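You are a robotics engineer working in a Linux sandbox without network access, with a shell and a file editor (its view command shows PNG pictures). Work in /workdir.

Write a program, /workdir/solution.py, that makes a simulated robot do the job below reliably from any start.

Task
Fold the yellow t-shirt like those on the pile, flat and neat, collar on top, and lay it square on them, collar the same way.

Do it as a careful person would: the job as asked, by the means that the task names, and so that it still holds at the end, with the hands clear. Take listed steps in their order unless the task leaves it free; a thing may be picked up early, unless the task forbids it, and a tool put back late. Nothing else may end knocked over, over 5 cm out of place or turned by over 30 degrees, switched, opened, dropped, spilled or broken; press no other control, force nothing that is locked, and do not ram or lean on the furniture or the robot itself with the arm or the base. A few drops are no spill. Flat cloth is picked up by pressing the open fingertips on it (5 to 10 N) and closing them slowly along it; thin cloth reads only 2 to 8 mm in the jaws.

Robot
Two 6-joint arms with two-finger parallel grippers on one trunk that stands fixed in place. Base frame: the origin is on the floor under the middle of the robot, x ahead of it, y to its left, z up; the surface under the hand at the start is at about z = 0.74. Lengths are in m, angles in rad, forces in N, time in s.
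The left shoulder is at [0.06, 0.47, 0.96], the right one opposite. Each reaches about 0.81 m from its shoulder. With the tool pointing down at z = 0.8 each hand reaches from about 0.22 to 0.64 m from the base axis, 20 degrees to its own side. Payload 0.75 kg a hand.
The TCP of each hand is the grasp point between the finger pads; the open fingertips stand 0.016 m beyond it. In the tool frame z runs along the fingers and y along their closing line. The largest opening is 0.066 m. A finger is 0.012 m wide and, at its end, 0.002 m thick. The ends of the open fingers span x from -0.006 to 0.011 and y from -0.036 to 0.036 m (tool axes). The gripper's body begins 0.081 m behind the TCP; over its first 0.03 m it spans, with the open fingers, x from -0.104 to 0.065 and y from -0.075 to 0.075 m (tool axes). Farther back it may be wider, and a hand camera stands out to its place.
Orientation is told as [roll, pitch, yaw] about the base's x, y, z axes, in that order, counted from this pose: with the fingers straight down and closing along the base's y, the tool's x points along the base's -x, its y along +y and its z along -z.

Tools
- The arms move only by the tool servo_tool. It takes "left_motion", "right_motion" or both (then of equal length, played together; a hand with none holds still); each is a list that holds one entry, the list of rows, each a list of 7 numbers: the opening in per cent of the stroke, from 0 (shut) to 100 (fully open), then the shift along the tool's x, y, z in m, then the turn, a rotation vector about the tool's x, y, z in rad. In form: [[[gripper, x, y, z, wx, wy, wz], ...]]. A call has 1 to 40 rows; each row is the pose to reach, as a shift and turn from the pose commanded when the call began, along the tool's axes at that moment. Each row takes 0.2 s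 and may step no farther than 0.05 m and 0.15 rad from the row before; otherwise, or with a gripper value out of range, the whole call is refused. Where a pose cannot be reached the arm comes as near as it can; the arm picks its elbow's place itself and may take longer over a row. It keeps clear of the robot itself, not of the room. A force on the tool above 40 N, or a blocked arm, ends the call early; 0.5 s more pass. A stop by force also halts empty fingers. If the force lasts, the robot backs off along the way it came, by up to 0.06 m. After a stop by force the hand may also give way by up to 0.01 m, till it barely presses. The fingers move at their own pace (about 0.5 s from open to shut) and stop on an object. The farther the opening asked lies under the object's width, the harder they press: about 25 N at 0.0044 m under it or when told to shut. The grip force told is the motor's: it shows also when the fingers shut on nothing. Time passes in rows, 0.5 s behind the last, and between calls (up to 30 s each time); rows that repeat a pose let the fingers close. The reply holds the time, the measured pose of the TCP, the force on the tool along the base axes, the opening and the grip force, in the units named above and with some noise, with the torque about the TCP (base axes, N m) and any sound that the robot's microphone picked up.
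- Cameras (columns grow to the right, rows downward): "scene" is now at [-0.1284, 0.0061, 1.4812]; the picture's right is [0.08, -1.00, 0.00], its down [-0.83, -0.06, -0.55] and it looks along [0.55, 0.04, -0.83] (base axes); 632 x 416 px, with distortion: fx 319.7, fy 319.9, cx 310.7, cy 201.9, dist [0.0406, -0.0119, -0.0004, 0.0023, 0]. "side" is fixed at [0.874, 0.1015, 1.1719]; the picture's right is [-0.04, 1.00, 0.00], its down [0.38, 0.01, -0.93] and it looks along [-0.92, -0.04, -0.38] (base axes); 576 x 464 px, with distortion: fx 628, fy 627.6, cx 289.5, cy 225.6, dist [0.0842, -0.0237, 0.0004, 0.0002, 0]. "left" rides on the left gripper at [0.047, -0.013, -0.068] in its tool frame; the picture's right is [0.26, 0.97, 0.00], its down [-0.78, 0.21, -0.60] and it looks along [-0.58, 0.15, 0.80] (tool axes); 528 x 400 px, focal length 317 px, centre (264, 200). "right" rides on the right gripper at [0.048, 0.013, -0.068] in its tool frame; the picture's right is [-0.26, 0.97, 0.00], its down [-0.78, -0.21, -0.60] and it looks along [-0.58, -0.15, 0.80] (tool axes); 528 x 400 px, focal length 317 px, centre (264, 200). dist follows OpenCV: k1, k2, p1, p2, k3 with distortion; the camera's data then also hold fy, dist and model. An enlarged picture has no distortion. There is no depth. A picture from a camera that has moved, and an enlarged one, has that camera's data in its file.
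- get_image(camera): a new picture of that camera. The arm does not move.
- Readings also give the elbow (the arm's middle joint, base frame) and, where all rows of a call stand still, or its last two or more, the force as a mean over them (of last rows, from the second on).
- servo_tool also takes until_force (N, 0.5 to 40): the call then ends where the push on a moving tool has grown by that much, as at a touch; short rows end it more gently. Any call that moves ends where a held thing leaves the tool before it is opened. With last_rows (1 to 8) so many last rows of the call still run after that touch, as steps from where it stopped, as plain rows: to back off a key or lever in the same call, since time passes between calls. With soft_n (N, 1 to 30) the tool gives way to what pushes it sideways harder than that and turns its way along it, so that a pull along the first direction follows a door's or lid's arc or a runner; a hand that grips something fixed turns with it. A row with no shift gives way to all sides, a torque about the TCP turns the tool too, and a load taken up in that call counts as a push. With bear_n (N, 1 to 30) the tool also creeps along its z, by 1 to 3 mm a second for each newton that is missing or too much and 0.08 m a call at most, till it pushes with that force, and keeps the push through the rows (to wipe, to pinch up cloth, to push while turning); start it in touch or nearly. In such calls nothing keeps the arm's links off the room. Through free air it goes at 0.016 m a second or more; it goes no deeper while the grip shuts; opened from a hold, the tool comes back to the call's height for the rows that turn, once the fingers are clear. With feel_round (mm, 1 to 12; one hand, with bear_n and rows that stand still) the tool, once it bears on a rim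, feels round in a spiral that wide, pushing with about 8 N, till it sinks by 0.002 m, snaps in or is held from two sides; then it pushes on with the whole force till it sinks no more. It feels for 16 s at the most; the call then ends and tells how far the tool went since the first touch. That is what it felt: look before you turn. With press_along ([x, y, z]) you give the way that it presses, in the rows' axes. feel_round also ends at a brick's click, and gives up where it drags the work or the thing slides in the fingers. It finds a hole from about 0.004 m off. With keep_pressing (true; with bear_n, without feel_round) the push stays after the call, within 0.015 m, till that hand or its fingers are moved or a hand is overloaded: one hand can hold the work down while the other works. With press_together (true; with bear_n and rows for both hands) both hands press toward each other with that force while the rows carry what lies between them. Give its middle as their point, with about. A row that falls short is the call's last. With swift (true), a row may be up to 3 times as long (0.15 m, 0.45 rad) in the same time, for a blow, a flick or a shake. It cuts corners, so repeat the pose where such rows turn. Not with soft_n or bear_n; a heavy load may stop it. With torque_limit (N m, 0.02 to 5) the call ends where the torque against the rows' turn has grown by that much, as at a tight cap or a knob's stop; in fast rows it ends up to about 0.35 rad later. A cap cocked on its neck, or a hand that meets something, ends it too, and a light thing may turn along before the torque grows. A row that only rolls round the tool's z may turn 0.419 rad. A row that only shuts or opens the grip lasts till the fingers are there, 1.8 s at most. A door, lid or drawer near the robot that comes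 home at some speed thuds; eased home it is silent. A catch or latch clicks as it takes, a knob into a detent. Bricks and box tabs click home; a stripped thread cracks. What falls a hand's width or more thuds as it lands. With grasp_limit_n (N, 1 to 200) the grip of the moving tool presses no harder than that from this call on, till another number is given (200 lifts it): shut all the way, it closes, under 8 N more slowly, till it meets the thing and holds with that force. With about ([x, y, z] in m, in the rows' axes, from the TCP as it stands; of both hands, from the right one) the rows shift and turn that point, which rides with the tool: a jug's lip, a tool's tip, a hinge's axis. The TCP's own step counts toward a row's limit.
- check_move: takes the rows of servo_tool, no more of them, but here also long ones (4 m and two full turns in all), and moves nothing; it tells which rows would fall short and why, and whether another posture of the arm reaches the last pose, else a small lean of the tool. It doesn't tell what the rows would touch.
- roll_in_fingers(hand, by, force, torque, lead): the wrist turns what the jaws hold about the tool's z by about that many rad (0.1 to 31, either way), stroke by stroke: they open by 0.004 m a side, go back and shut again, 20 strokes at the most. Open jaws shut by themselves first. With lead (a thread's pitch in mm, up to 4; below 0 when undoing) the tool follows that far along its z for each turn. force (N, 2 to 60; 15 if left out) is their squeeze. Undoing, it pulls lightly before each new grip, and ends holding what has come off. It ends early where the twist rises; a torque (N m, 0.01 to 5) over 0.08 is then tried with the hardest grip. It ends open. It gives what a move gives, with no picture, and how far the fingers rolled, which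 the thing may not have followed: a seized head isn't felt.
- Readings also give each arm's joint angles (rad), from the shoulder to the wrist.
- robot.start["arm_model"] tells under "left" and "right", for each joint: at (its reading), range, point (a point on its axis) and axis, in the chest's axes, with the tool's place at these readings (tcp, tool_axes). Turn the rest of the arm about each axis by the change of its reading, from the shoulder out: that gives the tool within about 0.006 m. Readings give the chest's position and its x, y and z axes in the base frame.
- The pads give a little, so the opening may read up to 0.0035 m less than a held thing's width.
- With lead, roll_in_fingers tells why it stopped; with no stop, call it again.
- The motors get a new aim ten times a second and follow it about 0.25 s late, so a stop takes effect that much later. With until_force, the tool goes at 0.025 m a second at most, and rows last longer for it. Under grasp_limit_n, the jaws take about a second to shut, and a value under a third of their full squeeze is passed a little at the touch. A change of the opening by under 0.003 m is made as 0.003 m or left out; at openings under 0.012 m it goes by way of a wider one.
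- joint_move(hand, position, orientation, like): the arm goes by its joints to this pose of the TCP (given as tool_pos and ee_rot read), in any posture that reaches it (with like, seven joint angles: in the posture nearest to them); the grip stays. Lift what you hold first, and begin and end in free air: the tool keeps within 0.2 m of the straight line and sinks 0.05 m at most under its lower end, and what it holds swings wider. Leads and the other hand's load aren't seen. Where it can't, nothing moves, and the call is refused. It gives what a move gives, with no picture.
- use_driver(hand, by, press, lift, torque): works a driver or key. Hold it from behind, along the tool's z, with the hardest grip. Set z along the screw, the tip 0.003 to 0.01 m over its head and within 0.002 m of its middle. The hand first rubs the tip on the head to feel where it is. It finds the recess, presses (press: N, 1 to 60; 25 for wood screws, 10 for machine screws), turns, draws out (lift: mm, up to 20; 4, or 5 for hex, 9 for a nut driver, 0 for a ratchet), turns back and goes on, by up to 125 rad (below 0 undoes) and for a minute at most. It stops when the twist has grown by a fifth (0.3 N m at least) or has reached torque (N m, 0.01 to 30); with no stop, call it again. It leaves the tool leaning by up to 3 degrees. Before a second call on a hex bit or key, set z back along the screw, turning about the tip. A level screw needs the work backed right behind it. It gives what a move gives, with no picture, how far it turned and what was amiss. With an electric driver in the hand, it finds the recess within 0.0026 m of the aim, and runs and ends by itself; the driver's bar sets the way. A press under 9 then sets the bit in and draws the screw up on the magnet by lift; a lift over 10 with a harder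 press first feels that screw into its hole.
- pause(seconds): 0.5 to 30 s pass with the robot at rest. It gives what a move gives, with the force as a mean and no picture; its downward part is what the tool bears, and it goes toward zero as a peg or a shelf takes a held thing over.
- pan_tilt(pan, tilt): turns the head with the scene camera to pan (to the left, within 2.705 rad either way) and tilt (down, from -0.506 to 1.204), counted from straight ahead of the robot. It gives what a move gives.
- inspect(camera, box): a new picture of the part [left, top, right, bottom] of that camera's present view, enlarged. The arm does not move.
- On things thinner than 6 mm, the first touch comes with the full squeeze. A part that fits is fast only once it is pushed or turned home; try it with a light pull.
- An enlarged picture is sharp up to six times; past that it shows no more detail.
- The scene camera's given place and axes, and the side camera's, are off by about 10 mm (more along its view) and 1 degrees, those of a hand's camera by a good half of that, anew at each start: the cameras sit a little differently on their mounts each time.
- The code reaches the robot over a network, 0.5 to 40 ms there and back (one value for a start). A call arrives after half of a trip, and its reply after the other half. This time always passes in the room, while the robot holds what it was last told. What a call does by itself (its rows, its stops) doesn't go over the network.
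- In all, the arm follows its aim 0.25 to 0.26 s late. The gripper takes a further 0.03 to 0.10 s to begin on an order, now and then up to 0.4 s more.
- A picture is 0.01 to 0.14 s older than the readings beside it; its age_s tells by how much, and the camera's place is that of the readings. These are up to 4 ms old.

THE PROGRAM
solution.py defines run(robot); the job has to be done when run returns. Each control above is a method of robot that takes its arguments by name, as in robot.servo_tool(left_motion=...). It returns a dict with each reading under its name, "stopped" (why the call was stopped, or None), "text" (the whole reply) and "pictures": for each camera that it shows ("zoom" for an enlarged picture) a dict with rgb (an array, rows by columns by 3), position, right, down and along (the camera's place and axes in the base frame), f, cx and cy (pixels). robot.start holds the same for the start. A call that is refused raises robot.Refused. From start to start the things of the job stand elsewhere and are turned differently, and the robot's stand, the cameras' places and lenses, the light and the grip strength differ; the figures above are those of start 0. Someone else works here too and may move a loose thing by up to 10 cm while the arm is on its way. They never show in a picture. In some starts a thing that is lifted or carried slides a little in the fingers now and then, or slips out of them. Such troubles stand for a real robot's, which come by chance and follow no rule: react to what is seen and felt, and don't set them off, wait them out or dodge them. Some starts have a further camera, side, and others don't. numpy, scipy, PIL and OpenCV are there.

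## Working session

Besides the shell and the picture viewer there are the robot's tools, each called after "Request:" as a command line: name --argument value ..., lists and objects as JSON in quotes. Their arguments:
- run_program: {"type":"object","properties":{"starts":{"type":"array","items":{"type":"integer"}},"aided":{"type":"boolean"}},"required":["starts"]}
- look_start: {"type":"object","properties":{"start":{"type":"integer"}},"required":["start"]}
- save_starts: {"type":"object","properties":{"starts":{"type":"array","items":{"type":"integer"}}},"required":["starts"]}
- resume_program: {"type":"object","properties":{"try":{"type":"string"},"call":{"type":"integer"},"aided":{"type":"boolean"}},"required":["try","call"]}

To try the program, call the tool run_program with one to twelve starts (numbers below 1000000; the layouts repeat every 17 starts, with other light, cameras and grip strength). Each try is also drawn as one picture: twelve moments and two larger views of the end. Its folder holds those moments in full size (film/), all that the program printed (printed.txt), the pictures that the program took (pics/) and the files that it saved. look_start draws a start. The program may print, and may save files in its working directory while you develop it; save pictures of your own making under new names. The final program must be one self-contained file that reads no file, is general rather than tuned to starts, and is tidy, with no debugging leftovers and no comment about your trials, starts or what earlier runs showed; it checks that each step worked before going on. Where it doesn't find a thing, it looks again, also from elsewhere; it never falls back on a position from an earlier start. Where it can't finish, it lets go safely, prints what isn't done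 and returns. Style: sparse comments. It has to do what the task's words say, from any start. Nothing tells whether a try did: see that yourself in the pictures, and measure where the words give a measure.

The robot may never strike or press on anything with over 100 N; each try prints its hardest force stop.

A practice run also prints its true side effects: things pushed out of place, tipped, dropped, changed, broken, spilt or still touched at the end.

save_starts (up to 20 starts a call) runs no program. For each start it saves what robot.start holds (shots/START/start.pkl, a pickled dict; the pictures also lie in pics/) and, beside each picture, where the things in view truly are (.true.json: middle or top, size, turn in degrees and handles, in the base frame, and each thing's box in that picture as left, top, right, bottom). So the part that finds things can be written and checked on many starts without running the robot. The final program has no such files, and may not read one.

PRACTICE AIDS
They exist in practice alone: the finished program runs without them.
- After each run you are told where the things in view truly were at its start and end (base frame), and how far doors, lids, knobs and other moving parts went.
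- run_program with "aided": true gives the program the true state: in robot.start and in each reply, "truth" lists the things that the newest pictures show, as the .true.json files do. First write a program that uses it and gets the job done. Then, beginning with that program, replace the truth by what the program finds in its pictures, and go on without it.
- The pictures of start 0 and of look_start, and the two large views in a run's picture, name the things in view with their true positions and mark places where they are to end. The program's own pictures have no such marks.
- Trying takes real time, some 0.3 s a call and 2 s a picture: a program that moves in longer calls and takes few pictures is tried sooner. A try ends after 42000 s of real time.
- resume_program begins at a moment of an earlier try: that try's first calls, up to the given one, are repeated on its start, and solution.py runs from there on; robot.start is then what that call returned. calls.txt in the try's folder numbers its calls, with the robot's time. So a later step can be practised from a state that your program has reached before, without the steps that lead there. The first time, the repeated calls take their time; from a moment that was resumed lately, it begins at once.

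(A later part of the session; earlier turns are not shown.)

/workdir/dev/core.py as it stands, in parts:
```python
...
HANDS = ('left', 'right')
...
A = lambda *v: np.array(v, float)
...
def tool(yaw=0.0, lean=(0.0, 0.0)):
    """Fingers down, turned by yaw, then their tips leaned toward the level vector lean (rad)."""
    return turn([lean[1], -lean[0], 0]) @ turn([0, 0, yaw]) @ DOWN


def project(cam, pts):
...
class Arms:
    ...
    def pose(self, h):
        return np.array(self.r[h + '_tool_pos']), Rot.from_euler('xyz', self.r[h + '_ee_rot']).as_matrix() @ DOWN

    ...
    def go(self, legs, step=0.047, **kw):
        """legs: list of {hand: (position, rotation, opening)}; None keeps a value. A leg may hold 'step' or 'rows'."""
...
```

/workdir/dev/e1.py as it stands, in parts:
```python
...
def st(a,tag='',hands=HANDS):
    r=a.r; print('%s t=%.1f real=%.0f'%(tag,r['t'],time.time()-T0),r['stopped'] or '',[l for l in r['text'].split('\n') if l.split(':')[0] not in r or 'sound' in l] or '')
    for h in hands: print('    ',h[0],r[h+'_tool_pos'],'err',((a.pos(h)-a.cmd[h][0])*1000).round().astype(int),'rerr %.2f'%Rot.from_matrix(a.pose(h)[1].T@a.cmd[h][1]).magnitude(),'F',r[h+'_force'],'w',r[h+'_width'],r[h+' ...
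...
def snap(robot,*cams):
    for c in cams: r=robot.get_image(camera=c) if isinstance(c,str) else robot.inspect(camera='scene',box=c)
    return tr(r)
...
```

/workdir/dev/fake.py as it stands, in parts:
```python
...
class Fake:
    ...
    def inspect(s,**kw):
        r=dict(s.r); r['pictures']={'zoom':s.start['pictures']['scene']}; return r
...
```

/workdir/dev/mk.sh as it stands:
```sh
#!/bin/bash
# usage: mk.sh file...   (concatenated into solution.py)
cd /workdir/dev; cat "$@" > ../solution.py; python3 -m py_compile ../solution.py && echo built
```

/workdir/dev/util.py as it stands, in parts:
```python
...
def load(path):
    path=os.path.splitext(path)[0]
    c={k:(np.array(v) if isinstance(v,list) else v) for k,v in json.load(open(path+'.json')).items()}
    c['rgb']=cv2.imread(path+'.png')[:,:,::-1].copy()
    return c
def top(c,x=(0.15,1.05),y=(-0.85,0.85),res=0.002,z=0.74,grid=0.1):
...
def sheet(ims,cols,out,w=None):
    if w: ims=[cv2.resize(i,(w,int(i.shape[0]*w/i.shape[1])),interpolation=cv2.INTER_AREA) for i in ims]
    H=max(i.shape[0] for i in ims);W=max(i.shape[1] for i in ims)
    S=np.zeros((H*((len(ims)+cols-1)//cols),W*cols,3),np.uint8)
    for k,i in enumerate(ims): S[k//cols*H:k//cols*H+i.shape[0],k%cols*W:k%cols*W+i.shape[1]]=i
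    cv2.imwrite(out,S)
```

Request:
run_program --starts '[0,3,7,12,2,5,9,11]' --aided true

```text
start 0: the program ran to its end; ended at 39 s after 27 calls; force stops 3, the hardest at 48 N; side effects: none; picture: runs/004_start0/film.png
truly, at the start (base frame, m): yellow t-shirt middle [0.356, 0.144, 0.768], its own corners (two of the hem, then the upper outer ends) [[0.292, 0.159, 0.742], [0.325, 0.073, 0.742], [0.356, 0.047, 0.741], [0.308, 0.224, 0.741]], the middle of its top edge [0.456, 0.128, 0.742], 20% lying open; folded white t-shirt middle [0.507, -0.398, 0.771], turned -103.0 degrees; folded green t-shirt middle [0.505, -0.396, 0.75], turned -106.0 degrees
truly, at the end (base frame, m): yellow t-shirt middle [0.622, 0.254, 0.756], its own corners (two of the hem, then the upper outer ends) [[0.471, 0.308, 0.751], [0.521, 0.218, 0.746], [0.756, 0.27, 0.746], [0.66, 0.371, 0.754]], the middle of its top edge [0.618, 0.14, 0.742], 37% lying open; folded green t-shirt middle [0.505, -0.396, 0.75], turned -106.0 degrees; folded white t-shirt middle [0.507, -0.398, 0.771], turned -103.0 degrees
sed its limit at 48 N (the readings are from after the stop); the commanded pose is now the measured one 
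     l [0.404, 0.4456, 0.7562] err [0 0 0] rerr 0.00 F [-1.2, -0.9, 4.1] w 0.0659 0.1
down t=13.3 real=89  
     l [0.3129, 0.221, 0.7635] err [ 5 -3 15] rerr 0.04 F [-8.9, 9.1, 34.5] w 0.0646 0.2
     r [0.3581, 0.05, 0.759] err [ 2  4 11] rerr 0.01 F [-1.7, -2.1, 10.2] w 0.0659 0.1
shut t=18.8 real=424  
     l [0.3168, 0.2127, 0.7632] err [  9 -11  15] rerr 0.07 F [-0.3, -2.5, 28.5] w 0.0067 13.1
     r [0.3421, 0.0588, 0.7579] err [-14  12  10] rerr 0.02 F [-9.2, -9.8, 7.8] w 0.0032 16.5
up t=22.2 real=589  
     l [0.4067, 0.2861, 1.2643] err [-13 -24  -6] rerr 0.09 F [-4.0, -5.9, -6.1] w 0.0058 25.3
     r [0.4046, -0.0449, 1.2497] err [-15  25 -20] rerr 0.08 F [2.9, 11.8, -1.5] w 0.0038 17.9
     truth [[0.433, 0.245, 1.053], [0.396, 0.198, 1.071], [0.419, -0.05, 1.242], [0.421, 0.301, 1.237]] neck [0.454, 0.125, 1.093] open 0.17 top 1.268
stretch 0.215 t=23.0 real=622  
     l [0.4089, 0.2934, 1.258] err [-11 -42 -12] rerr 0.13 F [4.9, -20.2, 7.0] w 0.0064 24.4
     r [0.3939, -0.055, 1.2522] err [-26  40 -18] rerr 0.11 F [6.3, 26.4, 7.5] w 0.0042 18.6
     truth [[0.428, 0.24, 1.05], [0.395, 0.201, 1.07], [0.41, -0.059, 1.245], [0.424, 0.307, 1.228]] neck [0.44, 0.118, 1.097] open 0.16 top 1.265
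stretch 0.235 t=23.8 real=651  
     l [0.4086, 0.3057, 1.2574] err [-11 -49 -13] rerr 0.16 F [5.0, -23.1, 7.6] w 0.0064 24.9
     r [0.3882, -0.0691, 1.2523] err [-32  46 -18] rerr 0.12 F [5.6, 29.5, 7.4] w 0.0038 17.7
     truth [[0.42, 0.252, 1.05], [0.382, 0.209, 1.073], [0.406, -0.071, 1.245], [0.422, 0.318, 1.225]] neck [0.436, 0.118, 1.105] open 0.17 top 1.265
laid t=27.6 real=743  
     l [0.6449, 0.3001, 0.7805] err [-15 -40   0] rerr 0.09 F [-7.2, -4.5, 1.4] w 0.0038 25.2
     r [0.6349, -0.0625, 0.7827] err [-25  38   3] rerr 0.08 F [-4.4, 2.3, 3.7] w 0.0022 24.9
away t=34.2 real=889 stopped in row 3 (right hand): the force on the tool passed its limit at 40 N (the readings are from after the stop); the commanded pose is now the measured one 
     l [0.6367, 0.3472, 0.8549] err [0 0 0] rerr 0.00 F [-5.4, 1.7, 0.3] w 0.04 0.1
     r [0.6178, -0.1345, 0.7681] err [0 0 0] rerr 0.00 F [-5.6, -4.6, 2.9] w 0.039 0.0
     truth [[0.471, 0.308, 0.751], [0.521, 0.218, 0.746], [0.756, 0.27, 0.746], [0.66, 0.371, 0.754]] neck [0.618, 0.14, 0.742] open 0.37 top 0.794
pause t=35.8 real=898  
pause t=37.4 real=902  
pause t=38.9 real=906  
clock 10:16:39

start 3: the program ran to its end; ended at 23 s after 19 calls; force stops 0; side effects: none; picture: runs/004_start3/film.png
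truly, at the start (base frame, m): yellow t-shirt middle [0.407, 0.064, 0.768], its own corners (two of the hem, then the upper outer ends) [[0.342, 0.072, 0.742], [0.383, -0.01, 0.742], [0.417, -0.032, 0.741], [0.351, 0.139, 0.741]], the middle of its top edge [0.508, 0.058, 0.742], 20% lying open; folded white t-shirt middle [0.476, -0.321, 0.771], turned -75.0 degrees; folded green t-shirt middle [0.475, -0.312, 0.75], turned -78.0 degrees
truly, at the end (base frame, m): yellow t-shirt middle [0.608, 0.218, 0.756], its own corners (two of the hem, then the upper outer ends) [[0.472, 0.259, 0.742], [0.495, 0.21, 0.745], [0.73, 0.23, 0.744], [0.645, 0.317, 0.741]], the middle of its top edge [0.571, 0.096, 0.742], 33% lying open; folded white t-shirt middle [0.476, -0.321, 0.771], turned -75.0 degrees; folded green t-shirt middle [0.475, -0.312, 0.75], turned -78.0 degrees
clock 10:01:34
layout 3
down t=5.1 real=58  
     l [0.3567, 0.1346, 0.7638] err [ 6 -4 16] rerr 0.03 F [-4.2, 5.1, 20.7] w 0.0392 0.0
     r [0.4178, -0.0288, 0.7576] err [ 1  3 10] rerr 0.01 F [-1.1, -0.6, 8.2] w 0.0396 0.1
shut t=6.4 real=157  
     l [0.3577, 0.1308, 0.7632] err [ 7 -8 15] rerr 0.04 F [-2.4, 0.7, 16.9] w 0.005 29.3
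     r [0.4194, -0.0294, 0.7563] err [2 3 8] rerr 0.02 F [-4.0, -4.6, 5.5] w 0.0025 29.1
up t=10.0 real=325  
     l [0.409, 0.2851, 1.2696] err [-11 -25   0] rerr 0.08 F [-6.0, -6.7, -8.4] w 0.005 29.4
     r [0.4066, -0.0477, 1.2524] err [-13  22 -18] rerr 0.07 F [2.6, 10.9, -1.4] w 0.0029 28.7
     truth [[0.43, 0.253, 1.058], [0.393, 0.191, 1.09], [0.411, -0.042, 1.232], [0.422, 0.306, 1.226]] neck [0.442, 0.124, 1.099] open 0.17 top 1.28
stretch 0.215 t=10.8 real=365  
     l [0.4128, 0.3013, 1.2639] err [ -7 -34  -6] rerr 0.09 F [5.8, -15.5, 7.4] w 0.005 29.5
     r [0.3994, -0.0644, 1.2555] err [-21  31 -14] rerr 0.09 F [6.6, 22.7, 8.3] w 0.0029 29.0
     truth [[0.415, 0.255, 1.05], [0.361, 0.214, 1.092], [0.404, -0.059, 1.235], [0.428, 0.316, 1.216]] neck [0.467, 0.104, 1.115] open 0.2 top 1.273
stretch 0.235 t=11.6 real=399  
     l [0.4114, 0.3095, 1.2623] err [ -9 -45  -8] rerr 0.13 F [5.5, -21.1, 5.7] w 0.0054 28.5
     r [0.3932, -0.0739, 1.253] err [-27  41 -17] rerr 0.11 F [6.6, 29.0, 8.3] w 0.0032 29.4
     truth [[0.396, 0.266, 1.05], [0.385, 0.217, 1.086], [0.397, -0.068, 1.234], [0.425, 0.321, 1.212]] neck [0.448, 0.104, 1.108] open 0.19 top 1.269
laid t=15.4 real=555  
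     l [0.6488, 0.2903, 0.7849] err [-11 -50   5] rerr 0.09 F [-6.5, -6.5, 2.0] w 0.0047 29.4
     r [0.6298, -0.0565, 0.7832] err [-30  44   3] rerr 0.09 F [-5.6, 4.1, 3.2] w 0.0029 29.1
away t=18.5 real=623  
     l [0.3018, 0.5518, 1.0437] err [ 2  2 -6] rerr 0.01 F [2.2, 0.9, -0.2] w 0.0396 0.1
     r [0.2995, -0.4992, 1.0406] err [-1  1 -9] rerr 0.03 F [-0.8, -1.0, -2.6] w 0.0396 0.1
     truth [[0.472, 0.259, 0.742], [0.495, 0.21, 0.745], [0.73, 0.23, 0.744], [0.645, 0.317, 0.741]] neck [0.571, 0.096, 0.742] open 0.33 top 0.796
pause t=20.1 real=631  
pause t=21.7 real=636  
pause t=23.2 real=640  
clock 10:12:14

start 7: the program ran to its end; ended at 23 s after 19 calls; force stops 0; side effects: none; picture: runs/004_start7/film.png
truly, at the start (base frame, m): yellow t-shirt middle [0.435, 0.064, 0.768], its own corners (two of the hem, then the upper outer ends) [[0.379, 0.098, 0.742], [0.384, 0.006, 0.742], [0.407, -0.028, 0.741], [0.413, 0.155, 0.741]], the middle of its top edge [0.527, 0.02, 0.742], 21% lying open; folded white t-shirt middle [0.394, -0.471, 0.771], turned -113.0 degrees; folded green t-shirt middle [0.392, -0.462, 0.75], turned -115.0 degrees
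truly, at the end (base frame, m): yellow t-shirt middle [0.524, -0.087, 0.757], its own corners (two of the hem, then the upper outer ends) [[0.604, -0.08, 0.741], [0.494, -0.084, 0.741], [0.281, -0.107, 0.749], [0.737, -0.113, 0.742]], the middle of its top edge [0.51, -0.091, 0.756], 36% lying open; folded white t-shirt middle [0.394, -0.471, 0.771], turned -113.0 degrees; folded green t-shirt middle [0.392, -0.462, 0.75], turned -115.0 degrees
clock 10:01:35
layout 7
down t=4.6 real=59  
     l [0.4174, 0.1512, 0.7609] err [ 4 -4 13] rerr 0.02 F [-3.0, 4.0, 14.3] w 0.0262 0.2
     r [0.4113, -0.0234, 0.7584] err [ 4  5 10] rerr 0.01 F [1.1, 0.8, 10.9] w 0.0264 0.0
shut t=5.9 real=136  
     l [0.4168, 0.148, 0.7593] err [ 4 -7 11] rerr 0.03 F [-0.2, -0.3, 9.7] w 0.0 25.5
     r [0.4118, -0.0228, 0.7586] err [ 5  5 11] rerr 0.02 F [-0.5, -1.6, 7.8] w 0.0026 24.1
up t=9.4 real=270  
     l [0.4184, 0.3116, 1.2704] err [-2  2  0] rerr 0.01 F [-2.8, 2.2, -5.3] w 0.0 25.5
     r [0.4224, -0.0643, 1.2575] err [  2   6 -12] rerr 0.03 F [3.6, 6.5, 3.0] w 0.0026 23.7
     truth [[0.396, -0.011, 0.788], [0.378, -0.076, 0.951], [0.427, -0.06, 1.248], [0.507, -0.043, 0.814]] neck [0.433, -0.095, 1.035] open 0.11 top 1.268
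stretch 0.215 t=10.3 real=297  
     l [0.4231, 0.3355, 1.268] err [ 3  1 -2] rerr 0.01 F [6.0, -2.5, 8.1] w 0.0 25.7
     r [0.4222, -0.0905, 1.2629] err [ 2  5 -7] rerr 0.02 F [4.5, 8.8, 6.0] w 0.0026 23.8
     truth [[0.394, -0.051, 0.791], [0.382, -0.118, 0.957], [0.427, -0.086, 1.253], [0.506, -0.062, 0.819]] neck [0.439, -0.126, 1.041] open 0.1 top 1.273
stretch 0.235 t=11.0 real=324  
     l [0.4231, 0.3558, 1.2671] err [ 3  1 -3] rerr 0.01 F [6.2, -3.3, 7.0] w 0.0 25.3
     r [0.4214, -0.1106, 1.2626] err [ 1  4 -7] rerr 0.02 F [5.2, 7.7, 6.6] w 0.0026 23.3
     truth [[0.399, -0.059, 0.792], [0.379, -0.129, 0.956], [0.426, -0.106, 1.253], [0.505, -0.078, 0.819]] neck [0.437, -0.144, 1.04] open 0.11 top 1.273
laid t=15.4 real=485  
     l [0.2843, 0.3356, 0.7828] err [ 4 -4  3] rerr 0.01 F [1.1, -0.9, 1.5] w 0.0 25.1
     r [0.2802, -0.0991, 0.7752] err [ 0  1 -5] rerr 0.02 F [3.7, 5.9, -3.3] w 0.0026 23.2
away t=18.1 real=531  
     l [0.298, 0.5483, 1.0454] err [-2 -2 -5] rerr 0.02 F [-3.4, -1.7, -3.3] w 0.0399 0.1
     r [0.3017, -0.4997, 1.0434] err [ 2  0 -7] rerr 0.02 F [0.4, -0.7, -2.9] w 0.0394 0.0
     truth [[0.604, -0.08, 0.741], [0.494, -0.084, 0.741], [0.281, -0.107, 0.749], [0.737, -0.113, 0.742]] neck [0.51, -0.091, 0.756] open 0.36 top 0.789
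pause t=19.7 real=539  
pause t=21.2 real=544  
pause t=22.8 real=550  
clock 10:10:44

start 12: the program ran to its end; ended at 27 s after 19 calls; force stops 0; side effects: none; picture: runs/004_start12/film.png
truly, at the start (base frame, m): yellow t-shirt middle [0.42, 0.076, 0.768], its own corners (two of the hem, then the upper outer ends) [[0.355, 0.088, 0.742], [0.392, 0.004, 0.742], [0.425, -0.021, 0.741], [0.368, 0.154, 0.741]], the middle of its top edge [0.521, 0.065, 0.742], 20% lying open; folded white t-shirt middle [0.461, -0.359, 0.771], turned -88.0 degrees; folded green t-shirt middle [0.459, -0.355, 0.75], turned -90.0 degrees
truly, at the end (base frame, m): yellow t-shirt middle [0.526, -0.092, 0.758], its own corners (two of the hem, then the upper outer ends) [[0.612, -0.096, 0.741], [0.559, -0.129, 0.741], [0.287, -0.098, 0.745], [0.723, -0.094, 0.741]], the middle of its top edge [0.494, -0.12, 0.75], 31% lying open; folded white t-shirt middle [0.461, -0.359, 0.771], turned -88.0 degrees; folded green t-shirt middle [0.459, -0.355, 0.75], turned -90.0 degrees
clock 10:01:35
layout 12
down t=4.7 real=41  
     l [0.323, 0.1418, 0.7558] err [ 2 -2  8] rerr 0.01 F [-1.8, 1.5, 10.3] w 0.0393 0.7
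     r [0.427, -0.0176, 0.7581] err [ 2  3 10] rerr 0.01 F [-0.8, -0.3, 6.8] w 0.0399 0.0
shut t=10.2 real=273  
     l [0.3217, 0.1485, 0.7554] err [1 5 7] rerr 0.02 F [-6.4, 9.5, 20.9] w 0.0 23.0
     r [0.4328, -0.0192, 0.7587] err [ 8  2 11] rerr 0.02 F [1.7, 0.3, 8.2] w 0.0036 11.3
up t=13.6 real=392  
     l [0.418, 0.3126, 1.2685] err [-2  3 -2] rerr 0.01 F [-4.8, 3.0, -6.9] w 0.0 23.2
     r [0.422, -0.0655, 1.256] err [  2   5 -14] rerr 0.04 F [1.4, 1.2, -3.0] w 0.0033 9.6
     truth [[0.403, -0.031, 0.794], [0.433, -0.069, 0.955], [0.433, -0.062, 1.252], [0.489, -0.053, 0.816]] neck [0.415, -0.086, 1.042] open 0.1 top 1.274
stretch 0.215 t=14.3 real=420  
     l [0.4226, 0.3348, 1.2677] err [ 3  0 -2] rerr 0.01 F [5.0, -3.1, 8.3] w 0.0 23.8
     r [0.4215, -0.0906, 1.2635] err [ 2  4 -6] rerr 0.02 F [5.4, 7.7, 7.2] w 0.0033 9.7
     truth [[0.419, -0.065, 0.8], [0.445, -0.107, 0.962], [0.433, -0.087, 1.26], [0.504, -0.076, 0.825]] neck [0.421, -0.117, 1.049] open 0.11 top 1.281
stretch 0.235 t=15.1 real=447  
     l [0.4225, 0.3552, 1.2676] err [ 3  0 -2] rerr 0.02 F [5.8, -3.2, 7.0] w 0.0 23.6
     r [0.4212, -0.1107, 1.2638] err [ 1  4 -6] rerr 0.02 F [4.0, 8.0, 6.9] w 0.0033 9.6
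     truth [[0.409, -0.079, 0.8], [0.438, -0.124, 0.963], [0.433, -0.107, 1.26], [0.495, -0.082, 0.825]] neck [0.416, -0.128, 1.048] open 0.1 top 1.282
laid t=19.4 real=604  
     l [0.2846, 0.3375, 0.7826] err [ 5 -2  3] rerr 0.02 F [2.7, -1.0, 2.2] w 0.0 23.3
     r [0.2789, -0.0995, 0.7755] err [-1  1 -5] rerr 0.02 F [3.4, 6.0, -3.8] w 0.0033 9.9
away t=22.0 real=639  
     l [0.2984, 0.5485, 1.0447] err [-2 -2 -5] rerr 0.02 F [-3.4, -0.8, -2.1] w 0.0399 0.1
     r [0.2998, -0.5017, 1.0434] err [ 0 -2 -7] rerr 0.02 F [-0.7, -1.3, -3.2] w 0.0393 0.1
     truth [[0.612, -0.096, 0.741], [0.559, -0.129, 0.741], [0.287, -0.098, 0.745], [0.723, -0.094, 0.741]] neck [0.494, -0.12, 0.75] open 0.31 top 0.796
pause t=23.6 real=646  
pause t=25.1 real=652  
pause t=26.6 real=658  
clock 10:12:32

start 2: the program ran to its end; ended at 25 s after 15 calls; force stops 0; side effects: none; picture: runs/004_start2/film.png
truly, at the start (base frame, m): yellow t-shirt middle [0.432, 0.026, 0.768], its own corners (two of the hem, then the upper outer ends) [[0.381, 0.067, 0.742], [0.372, -0.024, 0.742], [0.389, -0.061, 0.741], [0.424, 0.119, 0.741]], the middle of its top edge [0.515, -0.033, 0.742], 21% lying open; folded white t-shirt middle [0.43, -0.359, 0.771], turned -68.0 degrees; folded green t-shirt middle [0.428, -0.356, 0.75], turned -70.0 degrees
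truly, at the end (base frame, m): yellow t-shirt middle [0.41, 0.372, 0.757], its own corners (two of the hem, then the upper outer ends) [[0.442, 0.165, 0.747], [0.407, 0.211, 0.742], [0.389, 0.345, 0.776], [0.449, 0.31, 0.784]], the middle of its top edge [0.449, 0.518, 0.764], 29% lying open; folded white t-shirt middle [0.43, -0.359, 0.771], turned -68.0 degrees; folded green t-shirt middle [0.428, -0.356, 0.75], turned -70.0 degrees
clock 10:02:09
layout 2
down t=4.7 real=44  
     l [0.5138, -0.0333, 0.7637] err [ 4 -5 17] rerr 0.02 F [-7.2, 8.0, 12.5] w 0.0391 0.1
shut t=10.2 real=314  
     l [0.5118, -0.0377, 0.7633] err [  2 -10  17] rerr 0.03 F [-3.4, 2.6, 9.5] w 0.0059 11.2
up t=13.5 real=458  
     l [0.4557, 0.045, 1.3348] err [  6  -5 -15] rerr 0.04 F [5.4, -5.6, 3.8] w 0.0043 24.0
     truth [[0.474, 0.039, 0.907], [0.427, 0.052, 0.937], [0.47, -0.005, 1.137], [0.503, 0.004, 1.08]] neck [0.464, 0.033, 1.326] open 0.1 top 1.347
laid t=17.9 real=618  
     l [0.4512, 0.495, 0.7818] err [ 1 -5  2] rerr 0.02 F [0.1, 0.1, 3.0] w 0.0043 24.1
away t=20.1 real=667  
     l [0.3021, 0.5515, 1.039] err [  2   1 -11] rerr 0.03 F [0.7, 0.1, -2.9] w 0.0394 0.0
     r [0.3027, -0.4983, 1.0491] err [ 3  2 -1] rerr 0.01 F [4.0, 0.4, 2.0] w 0.066 0.1
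     truth [[0.442, 0.165, 0.747], [0.407, 0.211, 0.742], [0.389, 0.345, 0.776], [0.449, 0.31, 0.784]] neck [0.449, 0.518, 0.764] open 0.29 top 0.789
pause t=21.6 real=678  
pause t=23.1 real=682  
pause t=24.6 real=687  
clock 10:13:36

start 5: the program ran to its end; ended at 22 s after 15 calls; force stops 0; side effects: none; picture: runs/004_start5/film.png
truly, at the start (base frame, m): yellow t-shirt middle [0.369, -0.013, 0.768], its own corners (two of the hem, then the upper outer ends) [[0.304, -0.004, 0.742], [0.344, -0.087, 0.742], [0.378, -0.11, 0.741], [0.314, 0.062, 0.741]], the middle of its top edge [0.47, -0.02, 0.742], 21% lying open; folded white t-shirt middle [0.395, -0.503, 0.771], turned -105.0 degrees; folded green t-shirt middle [0.393, -0.5, 0.75], turned -107.0 degrees
truly, at the end (base frame, m): yellow t-shirt middle [0.447, 0.481, 0.764], its own corners (two of the hem, then the upper outer ends) [[0.389, 0.467, 0.747], [0.436, 0.422, 0.759], [0.468, 0.394, 0.768], [0.354, 0.436, 0.744]], the middle of its top edge [0.474, 0.374, 0.742], 20% lying open; folded white t-shirt middle [0.395, -0.503, 0.771], turned -105.0 degrees; folded green t-shirt middle [0.393, -0.5, 0.75], turned -107.0 degrees
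clock 10:01:35
layout 5
down t=4.2 real=67  
     l [0.3742, -0.0196, 0.7696] err [ 5 -7 22] rerr 0.03 F [-4.1, 6.1, 18.8] w 0.066 0.0
shut t=6.7 real=283  
     l [0.3747, -0.0224, 0.7693] err [ 6 -9 21] rerr 0.04 F [-0.1, 0.2, 16.4] w 0.0132 33.1
up t=10.1 real=513  
     l [0.4533, 0.048, 1.3368] err [  3  -2 -13] rerr 0.02 F [7.1, -8.6, 9.3] w 0.0118 29.5
     truth [[0.503, 0.015, 1.261], [0.465, -0.029, 1.331], [0.457, -0.049, 1.346], [0.481, 0.039, 1.176]] neck [0.536, -0.025, 1.266] open 0.12 top 1.392
laid t=14.4 real=721  
     l [0.454, 0.4934, 0.7853] err [ 4 -7  5] rerr 0.02 F [1.0, -0.6, 3.6] w 0.0118 30.1
away t=17.2 real=810  
     l [0.3029, 0.5497, 1.0417] err [ 3  0 -8] rerr 0.02 F [0.4, 0.0, -3.1] w 0.0396 0.0
     r [0.3007, -0.4987, 1.0499] err [1 1 0] rerr 0.02 F [4.9, -1.2, 3.0] w 0.066 0.0
     truth [[0.389, 0.467, 0.747], [0.436, 0.422, 0.758], [0.468, 0.394, 0.768], [0.354, 0.436, 0.744]] neck [0.474, 0.374, 0.742] open 0.2 top 0.808
pause t=18.8 real=827  
pause t=20.3 real=831  
pause t=21.8 real=836  
clock 10:15:31

start 9: the program ran to its end; ended at 21 s after 15 calls; force stops 0; side effects: none; picture: runs/004_start9/film.png
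truly, at the start (base frame, m): yellow t-shirt middle [0.437, 0.112, 0.768], its own corners (two of the hem, then the upper outer ends) [[0.377, 0.139, 0.742], [0.393, 0.048, 0.742], [0.42, 0.017, 0.741], [0.404, 0.2, 0.741]], the middle of its top edge [0.533, 0.079, 0.742], 20% lying open; folded white t-shirt middle [0.387, -0.295, 0.771], turned -65.0 degrees; folded green t-shirt middle [0.384, -0.294, 0.75], turned -68.0 degrees
truly, at the end (base frame, m): yellow t-shirt middle [0.444, 0.269, 0.753], its own corners (two of the hem, then the upper outer ends) [[0.452, 0.306, 0.742], [0.423, 0.062, 0.758], [0.414, 0.06, 0.741], [0.424, 0.434, 0.741]], the middle of its top edge [0.468, 0.295, 0.745], 38% lying open; folded white t-shirt middle [0.387, -0.295, 0.771], turned -65.0 degrees; folded green t-shirt middle [0.384, -0.294, 0.75], turned -68.0 degrees
clock 10:01:34
layout 9
down t=4.5 real=32  
     l [0.3621, 0.1997, 0.7574] err [ 5 -2  9] rerr 0.01 F [-2.4, 2.7, 11.7] w 0.026 0.1
shut t=5.4 real=78  
     l [0.3648, 0.2017, 0.7574] err [8 0 9] rerr 0.02 F [-2.3, 4.4, 13.5] w 0.0021 27.4
up t=9.2 real=221  
     l [0.4581, 0.0408, 1.3317] err [  8  -9 -18] rerr 0.05 F [1.7, -1.1, -2.5] w 0.0021 26.7
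     truth [[0.499, 0.077, 1.072], [0.44, -0.025, 0.903], [0.442, 0.008, 0.9], [0.467, 0.053, 1.257]] neck [0.526, 0.051, 1.09] open 0.11 top 1.341
laid t=13.8 real=370  
     l [0.4559, 0.499, 0.7832] err [ 6 -1  3] rerr 0.01 F [-0.8, 0.8, 2.8] w 0.0021 26.9
away t=16.1 real=422  
     l [0.3002, 0.5514, 1.0441] err [ 0  1 -6] rerr 0.02 F [0.1, -0.5, -3.2] w 0.0393 0.0
     r [0.2996, -0.4991, 1.0473] err [ 0  1 -3] rerr 0.02 F [4.2, -0.5, 2.6] w 0.066 0.0
     truth [[0.452, 0.306, 0.742], [0.423, 0.062, 0.758], [0.414, 0.06, 0.741], [0.424, 0.434, 0.741]] neck [0.468, 0.295, 0.745] open 0.38 top 0.777
pause t=17.7 real=430  
pause t=19.2 real=435  
pause t=20.8 real=441  
clock 10:08:55

start 11: the program ran to its end; ended at 20 s after 15 calls; force stops 0; side effects: none; picture: runs/004_start11/film.png
truly, at the start (base frame, m): yellow t-shirt middle [0.479, 0.067, 0.768], its own corners (two of the hem, then the upper outer ends) [[0.414, 0.077, 0.742], [0.453, -0.006, 0.742], [0.486, -0.029, 0.741], [0.425, 0.144, 0.741]], the middle of its top edge [0.58, 0.058, 0.742], 20% lying open; folded white t-shirt middle [0.467, -0.392, 0.771], turned -119.0 degrees; folded green t-shirt middle [0.465, -0.384, 0.75], turned -121.0 degrees
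truly, at the end (base frame, m): yellow t-shirt middle [0.449, 0.227, 0.753], its own corners (two of the hem, then the upper outer ends) [[0.489, 0.148, 0.741], [0.427, 0.202, 0.741], [0.438, 0.496, 0.758], [0.368, 0.055, 0.741]], the middle of its top edge [0.445, 0.263, 0.742], 42% lying open; folded white t-shirt middle [0.467, -0.392, 0.771], turned -119.0 degrees; folded green t-shirt middle [0.465, -0.384, 0.75], turned -121.0 degrees
clock 10:02:07
layout 11
down t=4.4 real=34  
     l [0.4731, -0.044, 0.7632] err [ 1 -3 16] rerr 0.01 F [-9.1, 12.7, 18.2] w 0.0398 0.1
shut t=5.3 real=72  
     l [0.4708, -0.0494, 0.7633] err [-1 -9 17] rerr 0.03 F [-5.5, 4.8, 11.1] w 0.0014 32.5
up t=8.7 real=354  
     l [0.4526, 0.0453, 1.3391] err [  3  -5 -11] rerr 0.03 F [5.5, -4.7, 4.3] w 0.001 33.1
     truth [[0.434, 0.076, 0.799], [0.442, -0.027, 0.966], [0.46, 0.022, 1.319], [0.514, -0.025, 0.836]] neck [0.42, -0.007, 1.061] open 0.11 top 1.326
laid t=13.1 real=629  
     l [0.4531, 0.496, 0.7843] err [ 3 -4  4] rerr 0.02 F [0.8, 0.7, 2.2] w 0.001 33.1
away t=15.3 real=656  
     l [0.301, 0.55, 1.0413] err [ 1  0 -9] rerr 0.02 F [-0.6, 0.6, -3.6] w 0.0401 0.1
     r [0.2999, -0.5013, 1.0485] err [ 0 -1 -2] rerr 0.02 F [3.9, -0.8, 2.8] w 0.066 0.1
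     truth [[0.489, 0.148, 0.741], [0.427, 0.202, 0.741], [0.438, 0.496, 0.758], [0.368, 0.055, 0.741]] neck [0.445, 0.263, 0.742] open 0.42 top 0.802
pause t=16.8 real=661  
pause t=18.3 real=667  
pause t=19.8 real=673  
clock 10:13:20
```

```bash
cd /workdir; ls runs; grep -h clock runs/*/printed.txt | paste - -
```

```text
002_start0
003_start0
004_start0
004_start11
004_start12
004_start2
004_start3
004_start5
004_start7
004_start9
clock 10:01:33	clock 10:16:39
clock 10:02:07	clock 10:13:20
clock 10:01:35	clock 10:12:32
clock 10:02:09	clock 10:13:36
clock 10:01:34	clock 10:12:14
clock 10:01:35	clock 10:15:31
clock 10:01:35	clock 10:10:44
clock 10:01:34	clock 10:08:55
```

```bash
cd /workdir; head -30 runs/004_start0/printed.txt | cut -c1-160 | head -14; cd dev; python3 -c "
from util import *
ims=[]
for k in (0,3,7,12,2,5,9,11):
    f=sorted(glob.glob(f'../runs/004_start{k}/pics/*zoom.png'))[-1]
    ims.append(top(load(f),x=(0.2,0.82),y=(-0.22,0.58),res=0.0016))
    cv2.putText(ims[-1],str(k),(30,40),0,1,(0,0,255),2)
f=sorted(glob.glob(f'../runs/004_start3/pics/*scene.png'))[-2]
ims.append(cv2.imread(f)[:387,66:566])
sheet(ims,3,'s.png')
"
```

```text
clock 10:01:33
layout 0
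press 0.760 t=4.1 real=15  
     l [0.4024, 0.445, 0.7633] err [ 2 -5  3] rerr 0.01 F [1.1, 0.0, 1.3] w 0.0659 0.2
press 0.755 t=4.8 real=17  
     l [0.4021, 0.445, 0.7578] err [ 2 -5  3] rerr 0.01 F [0.7, 0.4, 3.9] w 0.0659 0.0
press 0.750 t=5.5 real=20  
     l [0.4024, 0.4452, 0.7562] err [ 2 -5  6] rerr 0.01 F [-3.6, 0.8, 14.3] w 0.0659 0.1
press 0.745 t=6.3 real=24  
     l [0.4028, 0.4453, 0.756] err [ 3 -5 11] rerr 0.01 F [-9.2, 0.2, 27.7] w 0.0659 0.1
press 0.740 t=7.3 real=29 stopped in row 1 (left hand): the force on the tool passed its limit at 43 N (the readings are from after the stop); the commanded pos
     l [0.4034, 0.4454, 0.7564] err [0 0 0] rerr 0.00 F [0.0, -0.2, 2.8] w 0.0659 0.0
press 0.735 t=8.3 real=33 stopped in row 1 (left hand): the force on the tool passed its limit at 48 N (the readings are from after the stop); the commanded pos
     l [0.404, 0.4456, 0.7562] err [0 0 0] rerr 0.00 F [-1.2, -0.9, 4.1] w 0.0659 0.1
```

View /workdir/dev/s.png

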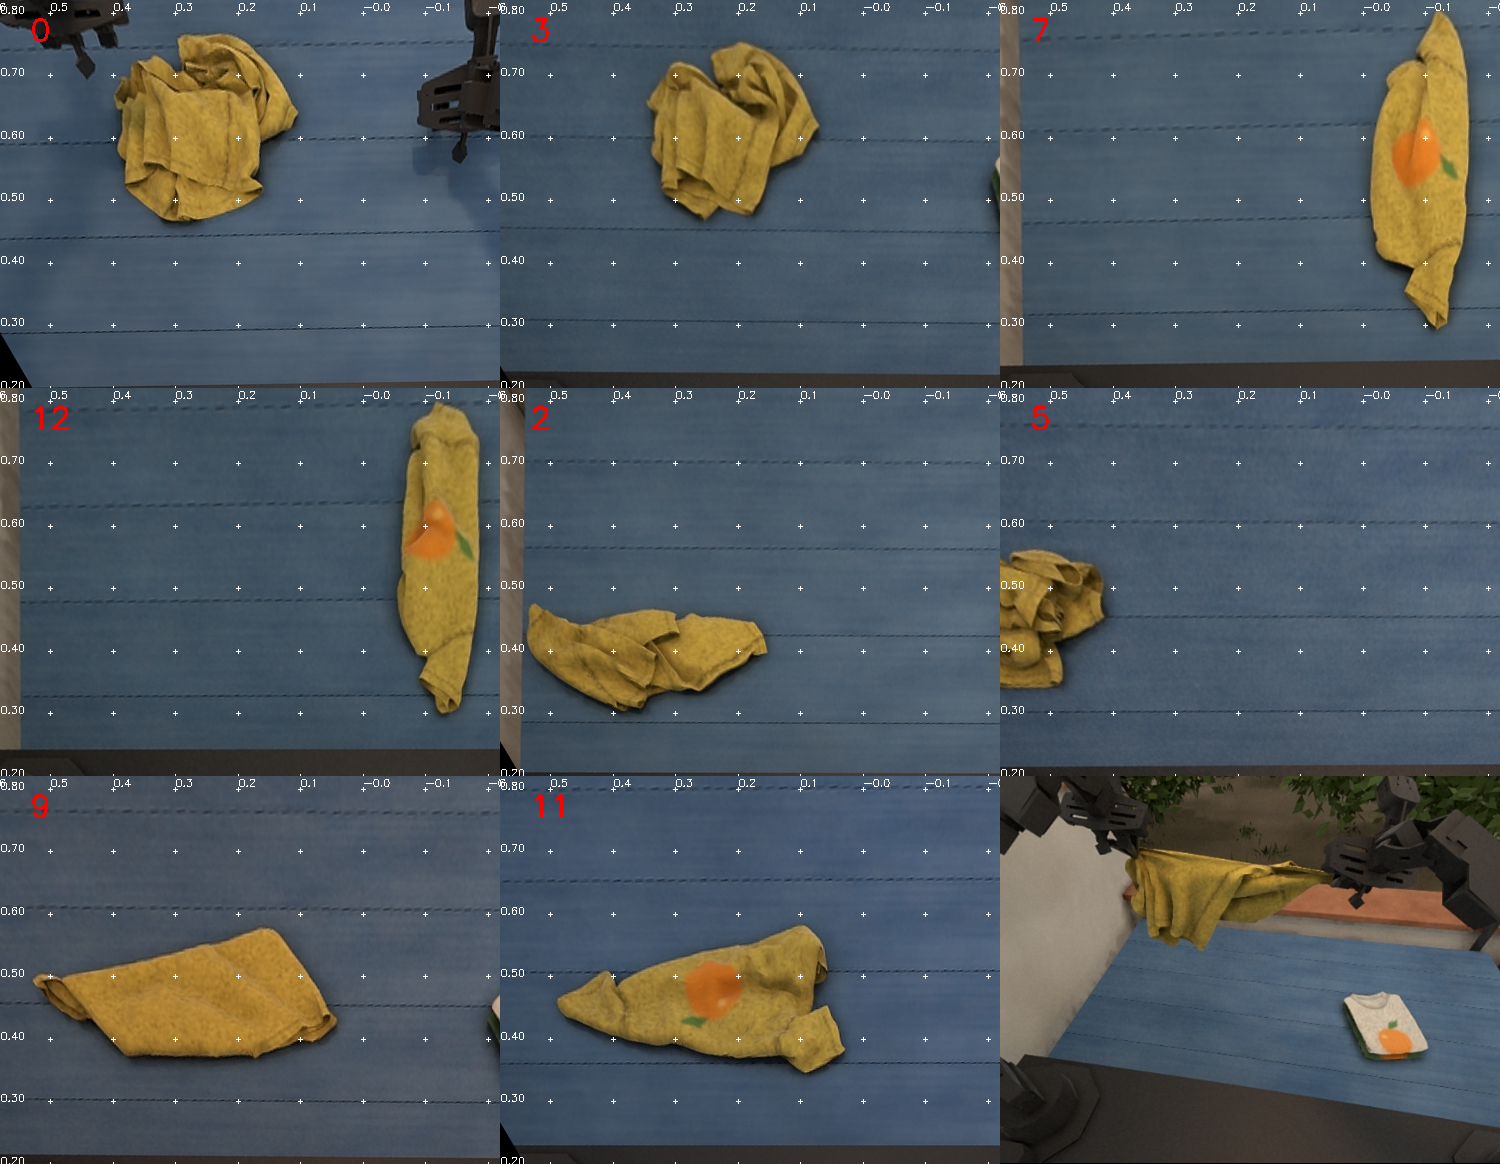

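```bash
cd /workdir; cat > dev/x.py <<'E'
UP=A(0,0,1)
import pickle,sys
def run(robot):
    so=sys.stdout; sys.stdout=open('log.txt','w',buffering=1)
    a=Arms(robot)
    robot.pan_tilt(pan=0.1,tilt=0.87)
    a.go({'left':(A(0.3,0.55,1.05),tool(),0),'right':(A(0.3,-0.5,1.05),tool(),0)},step=0.1,swift=True); st(a,'park')
    snap(robot,'scene',[110,100,490,350],[330,130,560,281])
    rec=[]
    for L,R,yaw in (((0.6,0.5),(0.6,-0.6),0),((0.58,0.25),(0.55,-0.2),0),((0.3,0.3),(0.3,-0.2),0),((0.3,0.6),(0.3,-0.6),0),((0.45,0.4),(0.45,-0.3),0),((0.45,0.4),(0.45,-0.3),1.2),((0.45,0.4),(0.45,-0.3),-1.2)):
        a.go({'left':(A(*L,0.86),tool(yaw)),'right':(A(*R,0.86),tool(yaw))}); st(a,'pose')
        cam=robot.get_image(camera='scene')['pictures']['scene']
        for h in HANDS:
            p,Rm=a.pose(h); u,v=project(cam,p)
            z=robot.inspect(camera='scene',box=[int(max(0,u-46)),int(v-35),int(min(u+46,632)),int(v+25)])['pictures']['zoom']
            rec.append((h,p,Rm,z))
    pickle.dump(rec,open('cal.pkl','wb'))
    for L,R in (((0.3,0.6),(0.27,-0.7)),((0.6,0.45),(0.62,-0.65))):
        a.go({'left':(A(*L,0.86),tool(),60),'right':(A(*R,0.86),tool(),60)})
        a.go({'left':(A(*L,0.762),),'right':(A(*R,0.762),)}); st(a,'low')
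        a.go({'left':(None,),'right':(None,),'rows':3},bear_n=6); st(a,'bear')
        a.go({'left':(A(*L,0.7625),None,0),'right':(A(*R,0.7625),None,0),'rows':3}); st(a,'shut')
        a.go({'left':(A(*L,0.86),),'right':(A(*R,0.86),)}); st(a,'up')
    sys.stdout=so
E
dev/mk.sh core.py e1.py x.py; python3 dev/fake.py 0 5 14 2>&1 | tail -3; grep -c OUT log.txt; rm -f log.txt cal.pkl
```

```text
built
clock 10:22:31
0
```

Request:
run_program --starts '[0,14,9,6]' --aided true

```text
start 0: the program ran to its end; ended at 35 s after 43 calls; force stops 0; side effects: none; picture: runs/005_start0/film.png
truly, at the start (base frame, m): yellow t-shirt middle [0.356, 0.144, 0.768], its own corners (two of the hem, then the upper outer ends) [[0.292, 0.159, 0.742], [0.325, 0.073, 0.742], [0.356, 0.047, 0.741], [0.308, 0.224, 0.741]], the middle of its top edge [0.456, 0.128, 0.742], 20% lying open; folded white t-shirt middle [0.507, -0.398, 0.771], turned -103.0 degrees; folded green t-shirt middle [0.505, -0.396, 0.75], turned -106.0 degrees
truly, at the end (base frame, m): yellow t-shirt middle [0.356, 0.144, 0.768], its own corners (two of the hem, then the upper outer ends) [[0.292, 0.159, 0.742], [0.325, 0.073, 0.742], [0.356, 0.047, 0.741], [0.308, 0.224, 0.741]], the middle of its top edge [0.456, 0.128, 0.742], 20% lying open; folded white t-shirt middle [0.507, -0.398, 0.771], turned -103.0 degrees; folded green t-shirt middle [0.505, -0.396, 0.75], turned -106.0 degrees
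clock 10:24:08

start 14: the program ran to its end; ended at 36 s after 43 calls; force stops 0; side effects: none; picture: runs/005_start14/film.png
truly, at the start (base frame, m): yellow t-shirt middle [0.363, 0.149, 0.768], its own corners (two of the hem, then the upper outer ends) [[0.304, 0.177, 0.742], [0.317, 0.087, 0.742], [0.342, 0.054, 0.741], [0.334, 0.238, 0.741]], the middle of its top edge [0.458, 0.111, 0.742], 20% lying open; folded white t-shirt middle [0.407, -0.255, 0.771], turned -57.0 degrees; folded green t-shirt middle [0.402, -0.256, 0.75], turned -59.0 degrees
truly, at the end (base frame, m): yellow t-shirt middle [0.363, 0.149, 0.768], its own corners (two of the hem, then the upper outer ends) [[0.304, 0.177, 0.742], [0.317, 0.087, 0.742], [0.342, 0.054, 0.741], [0.334, 0.238, 0.741]], the middle of its top edge [0.458, 0.111, 0.742], 20% lying open; folded white t-shirt middle [0.407, -0.255, 0.771], turned -57.0 degrees
clock 10:24:10

start 9: the program ran to its end; ended at 37 s after 43 calls; force stops 0; side effects: none; picture: runs/005_start9/film.png
truly, at the start (base frame, m): yellow t-shirt middle [0.437, 0.112, 0.768], its own corners (two of the hem, then the upper outer ends) [[0.377, 0.139, 0.742], [0.393, 0.048, 0.742], [0.42, 0.017, 0.741], [0.404, 0.2, 0.741]], the middle of its top edge [0.533, 0.079, 0.742], 20% lying open; folded white t-shirt middle [0.387, -0.295, 0.771], turned -65.0 degrees; folded green t-shirt middle [0.384, -0.294, 0.75], turned -68.0 degrees
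truly, at the end (base frame, m): yellow t-shirt middle [0.437, 0.112, 0.768], its own corners (two of the hem, then the upper outer ends) [[0.377, 0.139, 0.742], [0.393, 0.048, 0.742], [0.42, 0.017, 0.741], [0.404, 0.2, 0.741]], the middle of its top edge [0.533, 0.079, 0.742], 20% lying open; folded white t-shirt middle [0.387, -0.295, 0.771], turned -65.0 degrees; folded green t-shirt middle [0.384, -0.294, 0.75], turned -68.0 degrees
clock 10:24:09

start 6: the program ran to its end; ended at 35 s after 43 calls; force stops 2, the hardest at 40 N; side effects: none; picture: runs/005_start6/film.png
truly, at the start (base frame, m): yellow t-shirt middle [0.37, 0.004, 0.768], its own corners (two of the hem, then the upper outer ends) [[0.32, 0.046, 0.742], [0.31, -0.045, 0.742], [0.326, -0.082, 0.741], [0.364, 0.097, 0.741]], the middle of its top edge [0.452, -0.056, 0.742], 21% lying open; folded white t-shirt middle [0.399, -0.386, 0.771], turned -114.0 degrees; folded green t-shirt middle [0.397, -0.377, 0.75], turned -116.0 degrees
truly, at the end (base frame, m): yellow t-shirt middle [0.37, 0.004, 0.768], its own corners (two of the hem, then the upper outer ends) [[0.32, 0.046, 0.742], [0.31, -0.045, 0.742], [0.326, -0.082, 0.741], [0.364, 0.097, 0.741]], the middle of its top edge [0.452, -0.056, 0.742], 21% lying open; folded white t-shirt middle [0.399, -0.386, 0.771], turned -114.0 degrees; folded green t-shirt middle [0.397, -0.377, 0.75], turned -116.0 degrees
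clock 10:24:10
```

```bash
cd /workdir; ls runs/005_start0; tail -24 runs/005_start0/log.txt; tail -24 runs/005_start9/log.txt; cd dev; python3 -c "
from util import *
import pickle
ims=[]
for k in (0,9):
  for h,p,R,z in pickle.load(open(f'../runs/005_start{k}/cal.pkl','rb')):
    im=z['rgb'][:,:,::-1].copy()
    for q in ([0.011,0,0.016],[-0.006,0,0.016]): cv2.circle(im,tuple(project(z,p+R@q).astype(int)),5,(0,0,255),-1)
    ims.append(im)
sheet(ims,7,'s.png',w=230)
"
```

```text
cal.pkl
calls.txt
film
film.png
log.txt
pics
printed.txt
solution.py
low t=24.7 real=88  
     l [0.3032, 0.5958, 0.7632] err [ 3 -4  1] rerr 0.01 F [0.7, 1.5, 3.0] w 0.04 0.1
     r [0.2708, -0.6976, 0.7577] err [ 1  2 -4] rerr 0.02 F [0.5, -1.0, 2.9] w 0.0394 0.0
bear t=25.8 real=91  
     l [0.3029, 0.5954, 0.7577] err [ 3 -5 -4] rerr 0.02 F [0.7, 0.8, 2.2] w 0.04 0.0
     r [0.2711, -0.698, 0.7552] err [ 1  2 -7] rerr 0.02 F [-3.1, 1.9, 17.4] w 0.0384 0.0
shut t=27.2 real=95  
     l [0.3033, 0.5945, 0.7574] err [ 3 -5 -5] rerr 0.02 F [1.1, -0.5, 1.7] w 0.0 19.3
     r [0.2706, -0.7042, 0.7549] err [ 1 -4 -8] rerr 0.03 F [0.7, -5.7, 8.7] w 0.0 19.7
up t=28.3 real=99  
     l [0.2974, 0.5926, 0.849] err [ -3  -7 -11] rerr 0.02 F [0.2, -0.6, -4.9] w 0.0 19.6
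     r [0.267, -0.6936, 0.8396] err [ -3   6 -20] rerr 0.04 F [0.1, 0.2, -5.0] w 0.0 19.8
low t=31.6 real=107  
     l [0.6027, 0.4461, 0.7598] err [ 3 -4 -2] rerr 0.01 F [0.2, 0.6, 1.4] w 0.039 0.0
     r [0.6196, -0.6475, 0.7554] err [ 0  3 -7] rerr 0.02 F [-1.4, 0.2, 7.8] w 0.0394 0.7
bear t=32.7 real=111  
     l [0.6026, 0.4461, 0.7559] err [ 3 -4 -6] rerr 0.01 F [-7.9, 0.5, 11.0] w 0.039 0.1
     r [0.6199, -0.6476, 0.7552] err [ 0  2 -7] rerr 0.02 F [0.0, 0.3, 9.4] w 0.0397 0.0
shut t=34.3 real=115  
     l [0.603, 0.4623, 0.7553] err [ 3 12 -7] rerr 0.03 F [-12.8, 2.5, 12.8] w 0.0 19.1
     r [0.6217, -0.6361, 0.7548] err [ 2 14 -8] rerr 0.03 F [-15.0, 7.7, 9.8] w 0.0 19.2
up t=35.5 real=118  
     l [0.5977, 0.4455, 0.8276] err [ -2  -5 -32] rerr 0.03 F [0.9, -0.2, -4.0] w 0.0 20.1
     r [0.6128, -0.6488, 0.826] err [ -7   1 -34] rerr 0.05 F [1.7, -0.9, -4.0] w 0.0 19.7
low t=25.5 real=89  
     l [0.3023, 0.5938, 0.7639] err [ 2 -6  2] rerr 0.01 F [1.4, 1.1, 1.9] w 0.0398 0.1
     r [0.2726, -0.6976, 0.7583] err [ 3  2 -4] rerr 0.03 F [0.4, -0.1, 2.4] w 0.0398 0.0
bear t=26.6 real=92  
     l [0.3017, 0.5935, 0.7574] err [ 2 -6 -5] rerr 0.01 F [-0.2, 0.1, 2.9] w 0.0398 0.1
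     r [0.2727, -0.6981, 0.756] err [ 3  2 -6] rerr 0.03 F [-2.0, 1.6, 17.7] w 0.0393 0.0
shut t=28.4 real=97  
     l [0.302, 0.5924, 0.757] err [ 2 -8 -5] rerr 0.02 F [3.0, 0.8, 0.2] w 0.0 20.9
     r [0.273, -0.6992, 0.7561] err [ 3  1 -6] rerr 0.02 F [-0.6, -1.3, 16.0] w 0.0 20.8
up t=29.5 real=101  
     l [0.2966, 0.5903, 0.8463] err [ -3 -10 -14] rerr 0.03 F [1.0, 0.6, -4.3] w 0.0 20.9
     r [0.2675, -0.6901, 0.8434] err [ -3  10 -17] rerr 0.04 F [-1.0, 0.6, -4.0] w 0.0 21.6
low t=32.8 real=109  
     l [0.602, 0.4447, 0.7601] err [ 2 -5 -2] rerr 0.01 F [0.1, 0.6, 1.8] w 0.04 0.0
     r [0.618, -0.6462, 0.7563] err [-2  4 -6] rerr 0.02 F [0.5, -0.7, 3.8] w 0.04 0.0
bear t=34.0 real=112  
     l [0.602, 0.445, 0.7558] err [ 2 -5 -6] rerr 0.01 F [-5.0, 0.1, 10.0] w 0.04 0.1
     r [0.6183, -0.6462, 0.7562] err [-2  4 -6] rerr 0.02 F [-11.8, 3.1, 9.0] w 0.04 0.3
shut t=35.7 real=117  
     l [0.6032, 0.4449, 0.7557] err [ 3 -5 -7] rerr 0.01 F [-4.3, -0.3, 10.2] w 0.0 21.3
     r [0.6196, -0.6429, 0.7561] err [ 0  7 -6] rerr 0.02 F [-12.8, 4.9, 8.6] w 0.0 19.6
up t=36.9 real=120  
     l [0.5962, 0.4477, 0.8278] err [ -4  -2 -32] rerr 0.04 F [0.9, 0.0, -3.2] w 0.0 21.5
     r [0.6115, -0.6425, 0.8263] err [ -8   8 -34] rerr 0.05 F [0.8, -1.3, -4.0] w 0.0 19.7
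```

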